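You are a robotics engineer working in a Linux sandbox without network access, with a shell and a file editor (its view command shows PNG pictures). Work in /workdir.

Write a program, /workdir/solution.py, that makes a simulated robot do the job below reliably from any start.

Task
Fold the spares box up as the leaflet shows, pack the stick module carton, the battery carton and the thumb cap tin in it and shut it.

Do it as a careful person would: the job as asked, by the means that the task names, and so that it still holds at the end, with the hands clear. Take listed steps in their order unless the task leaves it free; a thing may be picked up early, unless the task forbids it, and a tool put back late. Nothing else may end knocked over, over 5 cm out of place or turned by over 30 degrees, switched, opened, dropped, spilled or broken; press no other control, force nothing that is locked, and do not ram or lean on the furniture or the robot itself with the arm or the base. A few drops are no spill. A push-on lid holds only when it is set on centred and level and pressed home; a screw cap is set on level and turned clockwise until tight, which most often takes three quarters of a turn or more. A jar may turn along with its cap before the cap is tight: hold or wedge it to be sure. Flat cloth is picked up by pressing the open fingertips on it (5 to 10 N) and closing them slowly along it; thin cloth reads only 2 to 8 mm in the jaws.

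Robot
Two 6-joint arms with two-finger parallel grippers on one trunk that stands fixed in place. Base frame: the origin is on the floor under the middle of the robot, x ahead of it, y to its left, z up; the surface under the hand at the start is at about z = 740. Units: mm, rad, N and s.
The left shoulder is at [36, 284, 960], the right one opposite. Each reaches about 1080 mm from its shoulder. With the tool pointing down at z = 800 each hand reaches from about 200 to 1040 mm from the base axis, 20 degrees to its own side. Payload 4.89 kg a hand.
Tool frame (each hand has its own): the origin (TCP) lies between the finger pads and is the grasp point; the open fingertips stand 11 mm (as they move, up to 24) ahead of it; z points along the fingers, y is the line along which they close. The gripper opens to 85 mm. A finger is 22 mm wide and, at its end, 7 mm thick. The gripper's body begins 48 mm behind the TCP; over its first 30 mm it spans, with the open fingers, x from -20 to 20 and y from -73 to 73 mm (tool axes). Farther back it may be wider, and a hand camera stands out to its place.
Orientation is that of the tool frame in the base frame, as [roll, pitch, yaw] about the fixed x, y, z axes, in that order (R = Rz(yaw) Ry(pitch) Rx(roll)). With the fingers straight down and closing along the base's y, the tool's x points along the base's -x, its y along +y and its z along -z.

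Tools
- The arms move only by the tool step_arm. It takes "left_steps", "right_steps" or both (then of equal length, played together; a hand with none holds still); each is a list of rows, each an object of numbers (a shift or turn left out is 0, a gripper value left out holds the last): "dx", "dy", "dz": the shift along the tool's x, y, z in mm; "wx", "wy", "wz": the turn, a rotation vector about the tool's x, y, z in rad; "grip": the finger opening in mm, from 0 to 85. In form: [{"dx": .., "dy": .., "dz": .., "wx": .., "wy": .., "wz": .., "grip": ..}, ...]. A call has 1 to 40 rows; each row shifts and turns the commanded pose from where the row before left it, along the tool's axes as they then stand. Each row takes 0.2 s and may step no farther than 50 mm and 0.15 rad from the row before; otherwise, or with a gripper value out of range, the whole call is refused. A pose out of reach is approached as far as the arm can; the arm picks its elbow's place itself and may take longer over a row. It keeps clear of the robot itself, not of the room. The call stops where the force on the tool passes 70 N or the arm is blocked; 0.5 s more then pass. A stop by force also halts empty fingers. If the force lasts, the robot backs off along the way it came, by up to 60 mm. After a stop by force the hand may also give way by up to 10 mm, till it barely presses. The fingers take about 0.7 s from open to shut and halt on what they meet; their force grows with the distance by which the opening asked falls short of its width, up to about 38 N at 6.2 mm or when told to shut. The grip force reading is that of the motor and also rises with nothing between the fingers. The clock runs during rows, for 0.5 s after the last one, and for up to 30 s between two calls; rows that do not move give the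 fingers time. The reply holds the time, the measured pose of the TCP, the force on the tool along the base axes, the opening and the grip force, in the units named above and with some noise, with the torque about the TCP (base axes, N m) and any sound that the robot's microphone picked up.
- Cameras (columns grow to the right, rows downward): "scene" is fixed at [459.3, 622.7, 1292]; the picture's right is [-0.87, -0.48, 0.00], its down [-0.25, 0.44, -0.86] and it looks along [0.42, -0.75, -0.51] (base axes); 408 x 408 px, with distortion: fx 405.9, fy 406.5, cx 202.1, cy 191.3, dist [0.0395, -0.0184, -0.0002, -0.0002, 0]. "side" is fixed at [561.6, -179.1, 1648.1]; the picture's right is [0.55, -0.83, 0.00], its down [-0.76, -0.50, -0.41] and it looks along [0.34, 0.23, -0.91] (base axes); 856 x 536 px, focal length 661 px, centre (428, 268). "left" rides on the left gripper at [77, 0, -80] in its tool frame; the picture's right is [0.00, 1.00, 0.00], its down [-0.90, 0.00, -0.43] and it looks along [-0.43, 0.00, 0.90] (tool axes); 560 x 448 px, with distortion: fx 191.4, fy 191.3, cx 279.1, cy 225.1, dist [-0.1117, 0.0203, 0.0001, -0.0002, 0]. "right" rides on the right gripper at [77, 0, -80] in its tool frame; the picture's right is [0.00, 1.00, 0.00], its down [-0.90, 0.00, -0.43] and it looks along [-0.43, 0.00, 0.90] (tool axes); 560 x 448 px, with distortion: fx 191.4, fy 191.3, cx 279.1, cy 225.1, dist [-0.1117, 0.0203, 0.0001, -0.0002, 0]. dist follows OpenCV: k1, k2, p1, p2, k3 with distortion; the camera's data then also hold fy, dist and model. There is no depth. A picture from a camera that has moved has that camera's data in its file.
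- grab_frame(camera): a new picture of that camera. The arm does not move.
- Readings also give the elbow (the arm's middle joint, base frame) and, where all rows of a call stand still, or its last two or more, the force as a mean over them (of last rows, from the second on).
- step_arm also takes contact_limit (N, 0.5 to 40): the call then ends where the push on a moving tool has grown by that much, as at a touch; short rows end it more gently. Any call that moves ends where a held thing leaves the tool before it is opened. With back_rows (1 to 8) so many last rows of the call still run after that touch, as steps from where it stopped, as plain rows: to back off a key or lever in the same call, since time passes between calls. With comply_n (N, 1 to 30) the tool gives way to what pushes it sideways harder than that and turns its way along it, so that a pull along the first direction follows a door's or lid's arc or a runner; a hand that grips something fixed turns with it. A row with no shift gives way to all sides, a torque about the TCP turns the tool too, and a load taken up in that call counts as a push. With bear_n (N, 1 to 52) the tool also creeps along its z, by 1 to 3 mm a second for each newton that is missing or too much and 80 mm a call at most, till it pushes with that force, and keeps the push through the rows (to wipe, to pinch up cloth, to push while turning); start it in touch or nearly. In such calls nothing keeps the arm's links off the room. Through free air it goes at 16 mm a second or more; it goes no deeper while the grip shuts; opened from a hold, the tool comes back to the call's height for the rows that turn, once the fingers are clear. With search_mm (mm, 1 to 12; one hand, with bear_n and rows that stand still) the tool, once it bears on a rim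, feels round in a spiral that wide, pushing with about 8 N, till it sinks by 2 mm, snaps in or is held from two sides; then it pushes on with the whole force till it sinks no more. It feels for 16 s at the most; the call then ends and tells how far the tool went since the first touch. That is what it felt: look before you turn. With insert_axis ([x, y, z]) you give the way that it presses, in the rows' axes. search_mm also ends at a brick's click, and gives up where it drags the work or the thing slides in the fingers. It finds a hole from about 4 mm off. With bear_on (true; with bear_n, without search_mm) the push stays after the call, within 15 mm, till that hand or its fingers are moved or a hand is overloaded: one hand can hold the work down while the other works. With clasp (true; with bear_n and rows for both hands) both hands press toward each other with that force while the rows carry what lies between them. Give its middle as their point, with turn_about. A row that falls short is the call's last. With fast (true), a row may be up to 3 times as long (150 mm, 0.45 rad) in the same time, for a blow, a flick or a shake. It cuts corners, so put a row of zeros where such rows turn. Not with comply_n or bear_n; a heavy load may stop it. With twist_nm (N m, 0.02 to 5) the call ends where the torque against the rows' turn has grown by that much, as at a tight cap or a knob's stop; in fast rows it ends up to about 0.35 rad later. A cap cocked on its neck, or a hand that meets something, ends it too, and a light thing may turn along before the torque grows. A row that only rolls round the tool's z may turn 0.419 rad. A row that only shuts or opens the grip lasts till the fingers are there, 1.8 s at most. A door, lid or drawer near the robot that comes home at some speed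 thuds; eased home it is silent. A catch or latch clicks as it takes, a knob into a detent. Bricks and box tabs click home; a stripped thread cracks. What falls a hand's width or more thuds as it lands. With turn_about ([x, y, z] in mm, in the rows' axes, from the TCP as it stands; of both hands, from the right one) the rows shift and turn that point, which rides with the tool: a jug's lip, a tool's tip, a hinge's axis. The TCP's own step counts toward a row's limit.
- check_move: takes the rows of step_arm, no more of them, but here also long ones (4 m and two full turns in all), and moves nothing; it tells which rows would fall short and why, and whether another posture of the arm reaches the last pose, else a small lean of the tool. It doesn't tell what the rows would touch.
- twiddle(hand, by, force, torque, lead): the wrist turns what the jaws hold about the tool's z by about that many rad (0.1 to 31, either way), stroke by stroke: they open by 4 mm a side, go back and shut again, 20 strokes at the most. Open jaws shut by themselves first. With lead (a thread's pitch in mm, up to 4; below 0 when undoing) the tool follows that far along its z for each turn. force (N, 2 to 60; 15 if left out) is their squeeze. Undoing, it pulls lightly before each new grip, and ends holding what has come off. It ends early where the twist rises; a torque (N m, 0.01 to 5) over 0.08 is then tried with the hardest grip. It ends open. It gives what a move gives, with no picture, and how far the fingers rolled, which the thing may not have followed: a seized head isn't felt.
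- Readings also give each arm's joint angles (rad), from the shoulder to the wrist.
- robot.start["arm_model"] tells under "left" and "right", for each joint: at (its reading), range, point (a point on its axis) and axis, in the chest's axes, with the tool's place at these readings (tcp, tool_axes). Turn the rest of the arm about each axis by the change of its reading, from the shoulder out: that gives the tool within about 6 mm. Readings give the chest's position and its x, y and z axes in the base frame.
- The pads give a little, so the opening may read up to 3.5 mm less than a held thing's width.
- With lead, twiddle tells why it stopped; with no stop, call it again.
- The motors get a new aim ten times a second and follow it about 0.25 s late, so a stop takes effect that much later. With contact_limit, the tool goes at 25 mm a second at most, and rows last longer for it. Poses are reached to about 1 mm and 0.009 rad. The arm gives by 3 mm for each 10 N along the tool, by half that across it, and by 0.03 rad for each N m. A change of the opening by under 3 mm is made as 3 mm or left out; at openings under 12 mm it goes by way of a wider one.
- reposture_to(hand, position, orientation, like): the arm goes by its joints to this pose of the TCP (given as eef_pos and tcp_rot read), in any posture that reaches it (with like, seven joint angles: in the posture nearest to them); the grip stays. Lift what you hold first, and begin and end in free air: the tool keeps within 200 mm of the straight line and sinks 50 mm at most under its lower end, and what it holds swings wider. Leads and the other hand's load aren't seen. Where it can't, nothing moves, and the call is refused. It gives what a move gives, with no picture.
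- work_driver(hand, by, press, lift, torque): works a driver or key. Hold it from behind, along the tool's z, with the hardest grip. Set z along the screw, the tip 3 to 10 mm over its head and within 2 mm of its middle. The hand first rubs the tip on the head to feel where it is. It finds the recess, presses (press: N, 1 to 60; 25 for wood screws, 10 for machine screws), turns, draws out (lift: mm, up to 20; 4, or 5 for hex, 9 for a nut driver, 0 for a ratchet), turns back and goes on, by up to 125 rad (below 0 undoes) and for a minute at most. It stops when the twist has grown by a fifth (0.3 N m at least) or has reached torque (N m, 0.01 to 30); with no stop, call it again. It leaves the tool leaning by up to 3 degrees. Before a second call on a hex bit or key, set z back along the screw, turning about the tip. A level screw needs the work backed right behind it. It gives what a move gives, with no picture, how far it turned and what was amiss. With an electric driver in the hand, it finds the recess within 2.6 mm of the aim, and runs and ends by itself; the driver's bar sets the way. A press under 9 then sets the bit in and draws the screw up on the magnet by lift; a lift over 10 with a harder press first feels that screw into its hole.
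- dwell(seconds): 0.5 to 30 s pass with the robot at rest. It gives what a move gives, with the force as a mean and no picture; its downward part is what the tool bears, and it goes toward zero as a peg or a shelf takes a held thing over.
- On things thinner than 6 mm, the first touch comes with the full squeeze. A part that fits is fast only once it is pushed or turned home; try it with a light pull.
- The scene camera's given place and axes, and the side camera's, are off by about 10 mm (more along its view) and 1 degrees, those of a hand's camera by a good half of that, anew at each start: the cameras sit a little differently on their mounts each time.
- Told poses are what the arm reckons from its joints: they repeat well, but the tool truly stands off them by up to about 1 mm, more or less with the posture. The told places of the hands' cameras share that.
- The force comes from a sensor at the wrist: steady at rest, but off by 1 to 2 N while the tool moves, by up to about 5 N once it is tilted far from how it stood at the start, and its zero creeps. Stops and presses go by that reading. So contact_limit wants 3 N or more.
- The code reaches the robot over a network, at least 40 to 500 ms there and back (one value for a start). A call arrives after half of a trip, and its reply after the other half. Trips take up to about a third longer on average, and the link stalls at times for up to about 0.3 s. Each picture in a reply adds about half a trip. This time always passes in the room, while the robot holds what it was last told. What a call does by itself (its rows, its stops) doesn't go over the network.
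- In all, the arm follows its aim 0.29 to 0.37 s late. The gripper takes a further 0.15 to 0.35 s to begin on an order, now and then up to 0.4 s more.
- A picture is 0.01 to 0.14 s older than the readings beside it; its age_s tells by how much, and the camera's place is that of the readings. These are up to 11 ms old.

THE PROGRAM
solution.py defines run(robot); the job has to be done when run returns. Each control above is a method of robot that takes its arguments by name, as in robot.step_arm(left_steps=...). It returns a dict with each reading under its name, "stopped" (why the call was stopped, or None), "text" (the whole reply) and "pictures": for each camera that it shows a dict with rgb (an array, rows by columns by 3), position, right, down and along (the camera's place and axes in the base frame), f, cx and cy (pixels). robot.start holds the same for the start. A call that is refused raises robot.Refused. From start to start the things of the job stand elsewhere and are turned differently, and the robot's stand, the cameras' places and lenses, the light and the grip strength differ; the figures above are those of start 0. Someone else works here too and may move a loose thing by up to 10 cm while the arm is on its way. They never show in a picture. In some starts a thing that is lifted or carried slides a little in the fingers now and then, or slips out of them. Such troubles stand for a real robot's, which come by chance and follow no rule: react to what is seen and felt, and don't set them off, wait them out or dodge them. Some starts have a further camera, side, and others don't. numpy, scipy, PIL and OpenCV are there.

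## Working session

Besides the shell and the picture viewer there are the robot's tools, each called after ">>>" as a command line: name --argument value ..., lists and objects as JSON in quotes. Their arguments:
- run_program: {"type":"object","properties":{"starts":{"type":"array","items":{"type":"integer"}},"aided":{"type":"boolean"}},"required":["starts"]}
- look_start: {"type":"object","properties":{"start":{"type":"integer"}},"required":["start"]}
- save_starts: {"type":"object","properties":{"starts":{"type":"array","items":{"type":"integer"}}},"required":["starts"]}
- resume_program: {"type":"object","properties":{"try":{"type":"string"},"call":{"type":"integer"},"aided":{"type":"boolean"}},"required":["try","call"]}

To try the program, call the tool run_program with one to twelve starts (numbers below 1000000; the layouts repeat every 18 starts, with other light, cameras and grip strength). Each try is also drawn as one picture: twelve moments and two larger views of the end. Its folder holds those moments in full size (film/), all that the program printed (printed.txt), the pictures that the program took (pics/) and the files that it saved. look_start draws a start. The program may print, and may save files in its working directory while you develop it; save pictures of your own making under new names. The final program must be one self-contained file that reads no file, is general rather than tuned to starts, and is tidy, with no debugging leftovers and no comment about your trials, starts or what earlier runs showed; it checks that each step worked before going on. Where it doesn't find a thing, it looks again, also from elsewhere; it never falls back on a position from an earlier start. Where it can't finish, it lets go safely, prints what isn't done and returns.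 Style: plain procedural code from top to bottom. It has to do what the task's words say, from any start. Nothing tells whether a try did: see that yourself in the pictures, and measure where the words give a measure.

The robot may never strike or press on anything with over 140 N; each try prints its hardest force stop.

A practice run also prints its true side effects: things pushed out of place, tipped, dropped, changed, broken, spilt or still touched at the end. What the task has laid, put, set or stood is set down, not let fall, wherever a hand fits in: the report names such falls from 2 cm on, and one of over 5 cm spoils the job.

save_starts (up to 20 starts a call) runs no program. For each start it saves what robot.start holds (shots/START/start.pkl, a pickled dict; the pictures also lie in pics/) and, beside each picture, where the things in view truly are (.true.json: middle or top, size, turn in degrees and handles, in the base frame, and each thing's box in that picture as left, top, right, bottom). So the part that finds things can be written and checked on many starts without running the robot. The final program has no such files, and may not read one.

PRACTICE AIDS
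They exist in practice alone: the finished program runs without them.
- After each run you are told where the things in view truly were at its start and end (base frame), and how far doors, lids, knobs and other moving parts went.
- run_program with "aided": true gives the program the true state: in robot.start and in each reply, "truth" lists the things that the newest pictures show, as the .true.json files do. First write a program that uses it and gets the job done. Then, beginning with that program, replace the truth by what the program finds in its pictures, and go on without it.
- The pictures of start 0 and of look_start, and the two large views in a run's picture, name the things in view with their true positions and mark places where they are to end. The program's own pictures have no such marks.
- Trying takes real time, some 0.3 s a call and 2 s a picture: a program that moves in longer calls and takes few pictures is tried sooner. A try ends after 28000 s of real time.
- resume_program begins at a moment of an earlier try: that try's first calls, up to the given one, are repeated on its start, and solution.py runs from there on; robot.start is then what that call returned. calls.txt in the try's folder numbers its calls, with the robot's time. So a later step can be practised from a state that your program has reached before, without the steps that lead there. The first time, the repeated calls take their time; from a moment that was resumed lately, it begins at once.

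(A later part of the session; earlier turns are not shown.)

View /workdir/v/m.png

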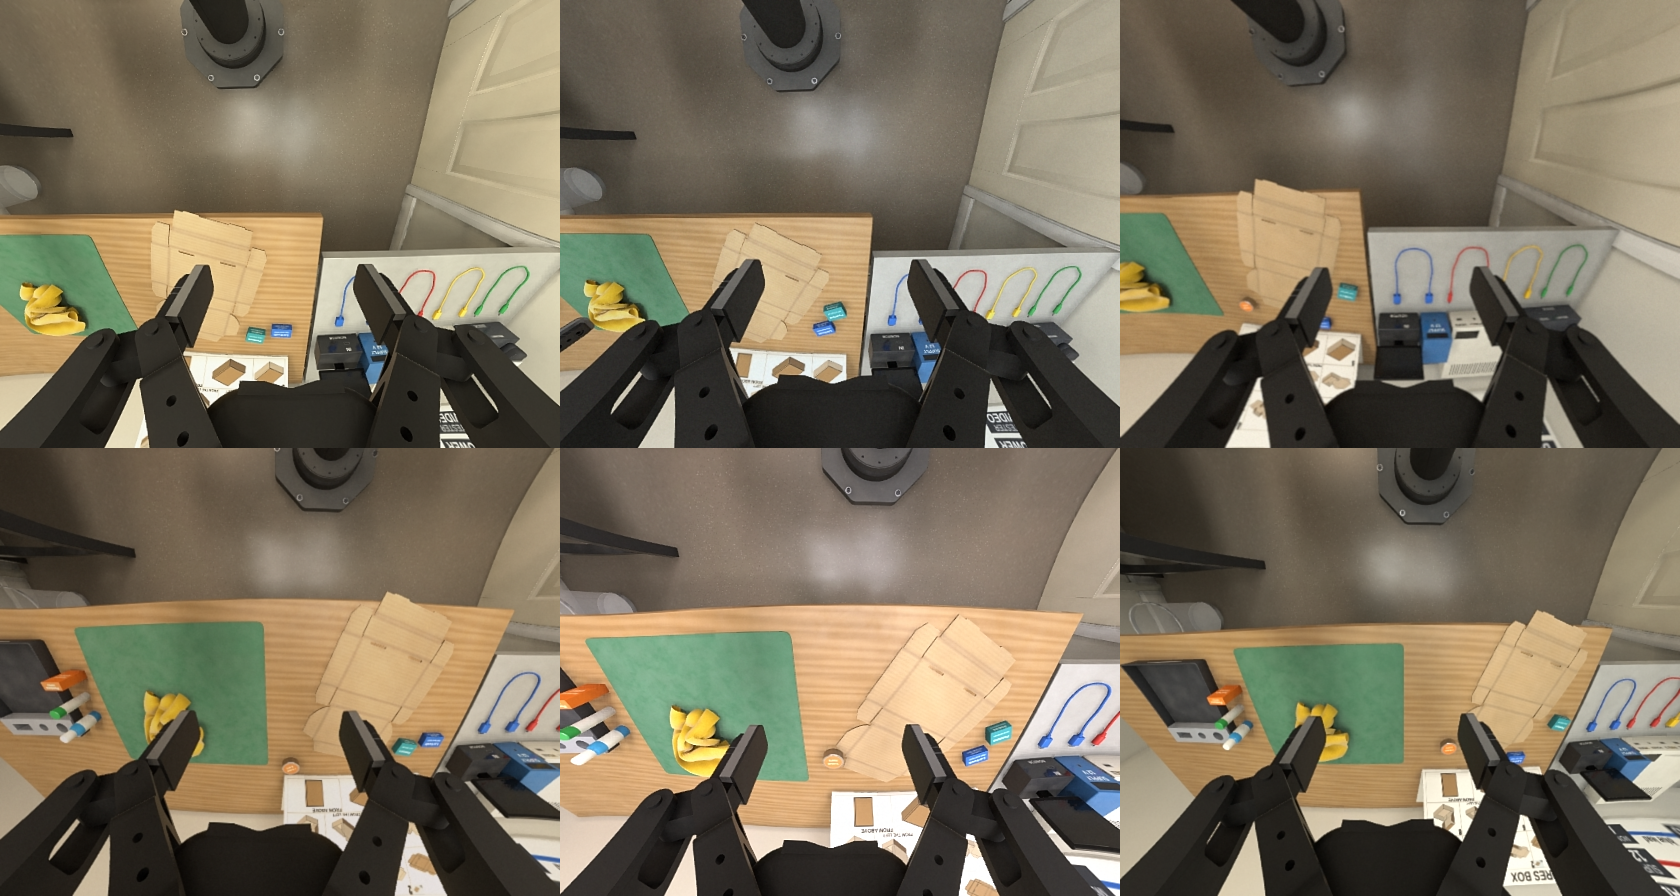

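```bash
cd /workdir && ls runs/030_start0 | tr '\n' ' '; for k in 027 028 029 030; do echo "== $k"; f=$(ls runs/${k}_start0/*.py 2>/dev/null | head -1); [ -n "$f" ] && sed -n '/^def run/,$p' $f; cut -c1-260 runs/${k}_start0/log.txt | sed 's/box=//; s/[LR]be=[0-9]* //g; s/  */ /g' | awk 'NR<=7 || NR>=13' | head -22; done
```

```text
calls.txt film film.png log.txt pics printed.txt solution.py == 027
def run(robot):
    begin(robot); shot('side'); frame(); brace(-1); release(1); away(1); shot('side'); state('free'); raisefront(1); roll(1); away(1); release(-1,60); away(-1); shot('side','scene'); state('end')
[3] beside t=230 (635, 10, 741) -1/0 fw=-2 Lfe=90 Ls=81 Rfe=90 Rs=91 | l [ 5.9 49.9 27.2] F=[-0.6 -0.6 34.4] w=0.0 | r [ 19.9 -49.4 24.9] F=[ 0.2 -3.4 1.8] w=76.9
[ 25.48462116 -87.49085229 8.45407732]
[4] braced t=232 (635, 10, 741) -1/0 fw=-2 Lfe=90 Ls=81 Rfe=90 Rs=92 | l [ 5.8 49.9 27.1] F=[ 0.3 0.2 35. ] w=0.0 | r [ 17. -48.1 15.2] F=[-4. -4.1 48.9] w=81.7
[ 22.86773442 -85.98021624 -1.52353584]
[7] free t=237 (635, 10, 741) -1/0 fw=-2 Lfe=90 Ls=81 Rfe=90 Rs=92 | l [ 2.2 149.3 94. ] F=[-0.6 -0.4 -0.6] w=0.0 | r [ 17.2 -48.2 15.4] F=[-5.3 -6.2 53.7] w=81.3
[9] fw 78 t=248 (636, 10, 741) -1/0 fw=73 iw=6 Lfe=90 Ls=81 Rfe=90 Rs=92 wt=7 | l [-101.7 14.3 90. ] F=[-3.5 2. -0.1] w=0.0 | r [ 17.5 -48.1 15.4] F=[-6.4 -5.4 55.5] w=81.3
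[10] th 45 t=250 (636, 11, 741) -1/0 fw=91 iw=13 Lfe=94 Ls=81 Rfe=90 Rs=92 wt=28 | l [-49.6 14.4 97.7] F=[-7.1 1.6 2.4] w=0.0 | r [ 17.6 -48. 15.8] F=[-5.8 -5.5 54.9] w=81.3
[16] 90 140 t=260 (636, 11, 741) -1/0 fw=89 iw=64 Lfe=92 Ls=87 Rfe=90 Rs=92 wt=73 | l [-22.6 22.4 49.1] F=[ 2.3 -0.2 3.8] w=0.0 | r [ 17.7 -48. 15.8] F=[-4.4 -5.5 54. ] w=80.8
[17] 90 155 t=262 (636, 11, 741) -1/0 fw=89 iw=79 Lfe=91 Ls=88 Rfe=90 Rs=92 wt=74 | l [-28.3 22.2 43.6] F=[ 3.3 -0.4 2.5] w=0.0 | r [ 17.7 -48. 15.8] F=[-5. -5.8 54.2] w=80.8
[18] 90 170 t=264 (636, 11, 741) -1/0 fw=89 iw=94 Lfe=90 Ls=88 Rfe=90 Rs=92 wt=75 | l [-34.9 22.1 40.5] F=[ 3.2 -1.2 2.1] w=0.0 | r [ 17.7 -48. 15.8] F=[-5. -5.7 54.5] w=80.8
[19] 90 180 t=265 (636, 11, 741) -1/0 fw=89 iw=97 Lfe=90 Ls=88 Rfe=90 Rs=92 wt=74 | l [-36.6 22.1 40.3] F=[12.6 -2.2 -1. ] w=0.0 | r [ 17.6 -48. 15.8] F=[-5.9 -5.6 54.9] w=80.8
[20] 90 188 t=266 (635, 11, 741) -1/0 fw=90 iw=108 Lfe=90 Ls=88 Rfe=90 Rs=92 wt=70 | l [-40.5 22. 40.3] F=[14.4 -2.6 0.1] w=0.0 | r [ 17.4 -47.9 15.8] F=[-7.1 -5.7 55.8] w=81.3
[21] 90 196 t=268 (634, 11, 741) 0/0 fw=90 iw=110 Lfe=90 Ls=88 Rfe=90 Rs=92 wt=70 | l [-42.7 21.8 40.4] F=[20.2 -6.6 -0.7] w=0.0 | r [ 16.9 -48. 15.6] F=[-8.4 -5.8 54.8] w=80.8
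[22] 90 204 t=270 (629, 11, 741) 0/0 fw=90 iw=111 Lfe=90 Ls=88 Rfe=90 Rs=92 wt=69 | l [-47.8 21.1 40.5] F=[15.6 -5.8 -1.8] w=0.0 | r [ 17. -47.9 15.1] F=[-7.8 -6.4 52.8] w=81.3
[23] 90 212 t=272 (622, 11, 741) 1/0 fw=90 iw=111 Lfe=90 Ls=88 Rfe=90 Rs=92 wt=69 | l [-55.1 21.7 42.1] F=[ 8.1 -3.5 -0.7] w=0.0 | r [ 17.1 -49.7 13.9] F=[-5.6 -8.6 52.8] w=81.3
 > stopped in row 2 (right hand): the held thing left the tool; the commanded pose is now the measured one
[25] 90 220 t=275 (615, 10, 741) 2/0 fw=89 iw=105 Lfe=90 Ls=88 Rfe=90 Rs=92 wt=67 | l [-59.7 22.6 44.7] F=[ 4.1 -0.9 0.2] w=0.0 | r [ 16.7 -52. 11.1] F=[ -4.2 -14. 49.9] w=85.3
[27] off t=277 (615, 10, 741) 3/0 fw=87 iw=88 Lfe=89 Ls=88 Rfe=90 Rs=92 wt=60 | l [-47.2 22.2 44. ] F=[ 0.2 -0.2 0.3] w=0.0 | r [ 16.7 -52.2 11. ] F=[ -4.5 -14.7 49.6] w=85.3
[28] up t=279 (615, 10, 741) 2/0 fw=52 iw=65 Lfe=88 Ls=83 Rfe=90 Rs=92 wt=42 | l [-47.3 21.8 103.8] F=[-0.2 -0.5 -1.1] w=0.0 | r [ 16.8 -52.3 11. ] F=[ -4.3 -14.8 49.5] w=85.3
 > stopped in row 3 (right hand): the held thing left the tool; the commanded pose is now the measured one
[34] end t=285 (613, 14, 741) 2/0 fw=52 iw=64 Lfe=88 Ls=83 Rfe=90 Rs=84 wt=42 | l [-46.4 150.1 102.5] F=[-0.6 -0.6 -1.2] w=0.0 | r [ 16.1 -150. 95.4] F=[-1.1 -0.1 0.7] w=76.0
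== 028
def run(robot):
    begin(robot); shot('side'); frame(); state('s'); s=1
    shift(s,(-8,0,0),speed=15); rest(s,2); state('in')
    for k in range(5): shift(s,(0,0,-2.5),speed=15); rest(s,2); state('down')
    shift(s,(14,0,0),speed=30); state('off'); release(s,60); state('up'); away(1); release(-1,60); away(-1); shot('side','scene'); state('end')
[1] s t=264 (636, 11, 741) -1/0 fw=89 iw=94 Lfe=90 Ls=88 Rfe=90 Rs=92 wt=75 | l [-35.6 21.8 40.4] F=[ 3.2 -1.2 2.1] w=0.0 | r [ 17.2 -48. 15.6] F=[-5. -5.7 54.5] w=80.8
[3] in t=267 (635, 11, 741) -1/0 fw=90 iw=107 Lfe=90 Ls=88 Rfe=90 Rs=92 wt=70 | l [-41. 21.4 40.5] F=[12.4 -3.8 -1.2] w=0.0 | r [ 16.8 -48. 15.6] F=[-6.5 -5.2 55.1] w=81.3
[5] down t=269 (635, 11, 741) -1/0 fw=90 iw=108 Lfe=90 Ls=88 Rfe=90 Rs=92 wt=70 | l [-41.4 21.5 40.2] F=[ 9.8 -4.1 3.3] w=0.0 | r [ 16.7 -47.9 15.6] F=[-6.7 -5.1 54.9] w=81.3
[7] down t=272 (635, 10, 741) -1/0 fw=90 iw=108 Lfe=90 Ls=88 Rfe=90 Rs=92 wt=70 | l [-41.5 22. 36.8] F=[ 9.3 -1.2 4.9] w=0.0 | r [ 16.5 -47.6 14.8] F=[-7.3 -5.9 51.4] w=82.7
[9] down t=276 (635, 10, 741) -1/0 fw=90 iw=109 Lfe=90 Ls=88 Rfe=90 Rs=92 wt=70 | l [-41.5 22.3 34.6] F=[ 8.6 -0.1 4. ] w=0.0 | r [ 17. -48. 15.8] F=[-7. -6.5 53.4] w=80.8
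[11] down t=280 (635, 10, 741) 0/0 fw=90 iw=110 Lfe=90 Ls=88 Rfe=90 Rs=92 wt=70 | l [-42.5 22.5 31.1] F=[6.9 0.2 2.8] w=0.0 | r [ 17.1 -48. 15.7] F=[-8.2 -6.1 53. ] w=81.3
[13] down t=283 (635, 10, 741) 0/0 fw=90 iw=110 Lfe=90 Ls=88 Rfe=90 Rs=92 wt=70 | l [-42.6 22.3 29.4] F=[6.5 0.1 3.2] w=0.0 | r [ 17.1 -48. 15.7] F=[-8.1 -5.9 53.5] w=80.8
== 029
def run(robot):
    begin(robot); shot('side'); frame(); state('s'); s=1
    pinch(s); release(-1,60); away(-1); shot('side'); state('free')
    shift(s,(45,0,0),speed=60); shot('side'); frame(); state('moved')
    for k in range(9):
        shift(s,(0,0,-2.5),speed=15); rest(s,2); state('down')
        if force(s)[2]>52: break
    rest(s,5,30); state('open'); release(s,60); state('up'); away(1); shot('side','scene'); state('end')
[1] s t=287 (635, 11, 741) 0/0 fw=52 iw=65 Lfe=88 Ls=83 Rs=92 wt=42 | l [-28.9 22.3 86.5] F=[-0.4 -0.7 -1.3] w=0.0 | r [ 17.9 -48.5 15.7] F=[-7.3 -6.1 53. ] w=80.4
[2] around t=294 (635, 11, 741) 0/0 fw=52 iw=65 Lfe=88 Ls=83 Rs=92 wt=42 | l [-63.7 45.5 42.4] F=[-2.2 1.8 1.3] w=66.4 | r [ 18. -48.4 15.3] F=[-6.2 -4.7 52.4] w=81.3
[3] up t=296 (635, 11, 741) -1/0 fw=76 iw=65 Lfe=88 Ls=83 Rs=92 wt=42 | l [-54.5 45.5 48.1] F=[-5.9 2. 0.4] w=58.4 | r [ 18.1 -48.4 15.3] F=[-5.6 -4.4 52.2] w=81.3
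[4] 36 44 t=298 (635, 11, 741) -1/0 fw=82 iw=69 Lfe=88 Ls=83 Rs=92 wt=45 | l [-58.3 45.1 44.6] F=[-2.1 1.8 2.3] w=44.7 | r [ 18.2 -48.4 15.4] F=[-5.3 -4.3 52.4] w=81.3
[5] 28 37 t=300 (635, 11, 741) -1/0 fw=84 iw=80 Lfe=89 Ls=85 Rs=92 wt=46 | l [-57.3 45.1 42.3] F=[-0.9 0.4 2. ] w=37.6 | r [ 18.2 -48.4 15.3] F=[-5.7 -4.2 53. ] w=81.3
[6] 20 29 t=302 (635, 11, 741) -1/0 fw=87 iw=91 Lfe=89 Ls=86 Rs=92 wt=51 | l [-57.1 45.3 40.4] F=[1.1 0.9 1.6] w=29.2 | r [ 18.2 -48.4 15.3] F=[-5.9 -4.6 52.5] w=81.3
[7] 12 22 t=304 (635, 11, 741) -1/0 fw=88 iw=99 Lfe=89 Ls=87 Rs=92 wt=56 | l [-56.7 45.4 39.4] F=[1.5 0.5 1.1] w=22.5 | r [ 18.2 -48.4 15.3] F=[-5.5 -4.8 52.4] w=81.3
[14] free t=314 (635, 12, 742) 0/1 fw=90 iw=115 Lfe=90 Ls=88 Rs=92 wt=65 | l [-57.7 46.4 37.2] F=[-0.5 0.3 1.3] w=9.2 | r [ 17.9 -151.1 94.1] F=[-0.4 -0.2 1. ] w=76.4
[16] moved t=317 (679, 12, 743) 0/1 fw=90 iw=115 Lfe=90 Ls=88 Rs=92 wt=65 | l [-58.1 45. 37.5] F=[-0.6 -0.2 -0.2] w=9.2 | r [ -26. -152. 94.] F=[-0.5 -0.1 1.2] w=76.4
[18] down t=320 (679, 12, 742) 0/0 fw=90 iw=115 Lfe=90 Ls=88 Rs=92 wt=65 | l [-58. 44.9 37.3] F=[-1.2 -0.3 4.1] w=9.2 | r [ -26.1 -152. 94.1] F=[-0.6 -0.1 1.2] w=76.4
[20] down t=322 (679, 12, 742) 0/0 fw=90 iw=115 Lfe=90 Ls=88 Rs=92 wt=65 | l [-57.8 44.7 37. ] F=[-2. -0.4 8.6] w=9.2 | r [ -26.2 -152. 94.1] F=[-0.6 -0.2 1.2] w=76.4
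[22] down t=325 (680, 12, 742) 0/0 fw=90 iw=115 Lfe=90 Ls=88 Rs=92 wt=65 | l [-57.6 44.6 36.6] F=[-3.5 2.5 14.7] w=9.2 | r [ -26.3 -152. 94.2] F=[-0.5 -0.2 1.1] w=76.4
[24] down t=327 (680, 12, 742) 0/0 fw=90 iw=115 Lfe=90 Ls=88 Rs=92 wt=65 | l [-57.4 44.5 36.5] F=[-2.6 4. 19. ] w=9.2 | r [ -26.4 -152. 94.3] F=[-0.5 -0. 1.3] w=76.4
[26] down t=330 (680, 12, 742) 0/0 fw=90 iw=115 Lfe=90 Ls=88 Rs=92 wt=65 | l [-57.4 44.5 36.4] F=[-2.5 1.8 22.7] w=9.2 | r [ -26.4 -152. 94.4] F=[-0.5 -0.3 1.3] w=76.4
[28] down t=332 (680, 11, 742) 0/0 fw=90 iw=114 Lfe=90 Ls=88 Rs=92 wt=66 | l [-57.3 44.4 36.2] F=[-4.3 2.3 30.6] w=9.2 | r [ -26.5 -152. 94.5] F=[-0.5 -0.1 1.4] w=76.4
[30] down t=335 (680, 11, 742) 0/0 fw=90 iw=113 Lfe=90 Ls=88 Rs=92 wt=67 | l [-57. 44.5 36.2] F=[-6. 3.8 35.7] w=9.2 | r [ -26.6 -152. 94.5] F=[-0.5 -0.2 1.2] w=76.4
[32] down t=337 (680, 11, 742) 0/0 fw=90 iw=111 Lfe=90 Ls=88 Rs=92 wt=69 | l [-56.8 44.4 35.9] F=[-6.5 4.2 38.8] w=9.2 | r [ -26.8 -152.1 94.7] F=[-0.5 -0.1 1.2] w=76.4
[34] down t=340 (680, 11, 742) 0/1 fw=90 iw=107 Lfe=90 Ls=88 Rs=92 wt=73 | l [-56.6 44. 35.4] F=[-7.2 4. 42.2] w=9.2 | r [ -26.9 -152.1 94.8] F=[-0.6 -0.3 1.2] w=76.4
[35] open t=343 (681, 11, 742) 0/0 fw=90 iw=106 Lfe=90 Ls=88 Rs=92 wt=72 | l [-55.6 44.8 35.6] F=[-0.1 -0.1 0. ] w=30.0 | r [ -26. -152.3 94.2] F=[-1. -0.4 1.2] w=76.4
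[36] up t=345 (681, 11, 742) 0/0 fw=90 iw=106 Lfe=90 Ls=88 Rs=92 wt=72 | l [-58.2 44.8 75.5] F=[-0.2 -0. -0.1] w=30.0 | r [ -26.1 -152.3 94.2] F=[-1.4 -0.5 0.7] w=76.4
[39] end t=346 (681, 11, 742) 0/0 fw=90 iw=106 Lfe=90 Ls=88 Rs=92 wt=72 | l [-57.9 150.1 94.7] F=[-0.3 -0.1 -0.2] w=30.0 | r [ -26. -152.3 94.2] F=[-1.1 -0.6 0.6] w=76.4
== 030
def run(robot):
    begin(robot); shot('side'); frame(); state('s'); s=1
    go(s,[up(s,110,0),tip((-58,0,80),DOWN,0,(0,0,ext(0))),tip((-58,0,51),DOWN,0,(0,0,ext(0)))]); rest(s,3)
    for k in range(12):
        shift(s,(0,0,-2.5),speed=15); rest(s,2); state('down'); print(g.T['wall top']['now'],g.T['inner wall']['now'])
        if force(s)[2]>48: break
    call('dwell',seconds=4); state('dw'); print(g.r['text'])
    release(s,60); state('up'); call('dwell',seconds=4); state('dw'); away(1); shot('side','scene'); state('end'); print(g.T)
[1] s t=347 (681, 11, 742) 0/0 fw=90 iw=106 Lfe=90 Ls=88 Rfe=90 Rs=92 wt=72 | l [-60. 150. 94.6] F=[-0.4 -0.2 0. ] w=30.0 | r [ -28.2 -151.8 94.1] F=[-1.2 -0.3 0.9] w=76.4
[5] down t=356 (681, 11, 742) 0/0 fw=90 iw=106 Lfe=90 Ls=88 Rfe=90 Rs=92 wt=72 | l [-58.4 0.1 71.8] F=[-0.1 -0.2 0.2] w=0.0 | r [ -28.2 -151.8 94.1] F=[-1. -0.4 0.6] w=76.4
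72.1 106.5
[7] down t=359 (681, 11, 741) 0/0 fw=90 iw=106 Lfe=90 Ls=88 Rfe=90 Rs=88 wt=72 | l [-58.2 0.2 70.9] F=[-1.3 0.6 5. ] w=0.0 | r [ -28.3 -151.8 94.2] F=[-0.8 -0.3 0.8] w=76.4
72.1 106.5
[9] down t=361 (681, 11, 741) 0/0 fw=90 iw=106 Lfe=90 Ls=88 Rfe=90 Rs=88 wt=72 | l [-58. 0.1 70.7] F=[-1.5 1.1 8.6] w=0.0 | r [ -28.4 -151.8 94.2] F=[-0.8 -0.5 0.8] w=76.4
72.5 106.1
[15] down t=368 (681, 11, 741) 0/0 fw=91 iw=96 Lfe=90 Ls=89 Rfe=90 Rs=89 wt=83 | l [-57.2 0. 69.3] F=[-1.8 1.4 22.2] w=0.0 | r [ -28.6 -151.8 94.4] F=[-0.7 -0.5 0.8] w=76.4
82.6 96.4
[17] down t=371 (681, 11, 741) 0/0 fw=91 iw=93 Lfe=90 Ls=89 Rfe=90 Rs=89 wt=86 | l [-56.9 0.1 68.8] F=[-3. 2.3 27.2] w=0.0 | r [ -28.7 -151.8 94.5] F=[-0.8 -0.4 0.8] w=76.4
85.8 93.2
[19] down t=373 (681, 11, 741) 0/0 fw=91 iw=91 Lfe=90 Ls=89 Rfe=90 Rs=89 wt=88 | l [-56.8 0. 68.6] F=[-3.9 2.7 31.3] w=0.0 | r [ -28.7 -152. 94.6] F=[-0.8 -0.3 0.9] w=76.4
88.0 91.2
[21] down t=376 (681, 11, 741) 0/0 fw=91 iw=91 Lfe=90 Ls=89 Rfe=90 Rs=89 wt=89 | l [-56.6 -0.1 68.5] F=[-4.9 3.3 35.9] w=0.0 | r [ -28.7 -151.9 94.7] F=[-0.8 -0.4 0.6] w=76.4
89.2 91.2
[23] down t=378 (681, 11, 741) 0/0 fw=91 iw=90 Lfe=90 Ls=89 Rfe=90 Rs=89 wt=90 | l [-56.4 -0.5 68.6] F=[-6.6 4.3 42.4] w=0.0 | r [ -28.9 -151.9 94.8] F=[-0.8 -0.3 0.8] w=76.4
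89.9 90.5
[25] down t=381 (681, 11, 741) 0/0 fw=91 iw=90 Lfe=90 Ls=89 Rfe=90 Rs=89 wt=91 | l [-56.2 -0.6 68.5] F=[-7.5 4.8 46.9] w=0.0 | r [ -28.9 -151.9 94.9] F=[-0.9 -0.6 0.7] w=76.4
90.7 89.7
[27] down t=383 (681, 11, 741) 0/0 fw=91 iw=89 Lfe=90 Ls=89 Rfe=90 Rs=89 wt=91 | l [-56.2 -0.7 68.4] F=[-5.5 4.4 50. ] w=0.0 | r [ -29. -151.9 94.9] F=[-0.8 -0.4 0.8] w=76.4
91.1 89.3
[28] dw t=388 (682, 11, 741) 0/0 fw=91 iw=89 Lfe=90 Ls=89 Rfe=90 Rs=89 wt=92 | l [-55.9 -0.9 68.4] F=[-5.7 4.6 52.4] w=0.0 | r [ -29. -151.9 94.9] F=[-0.9 -0.6 0.8] w=76.4
```

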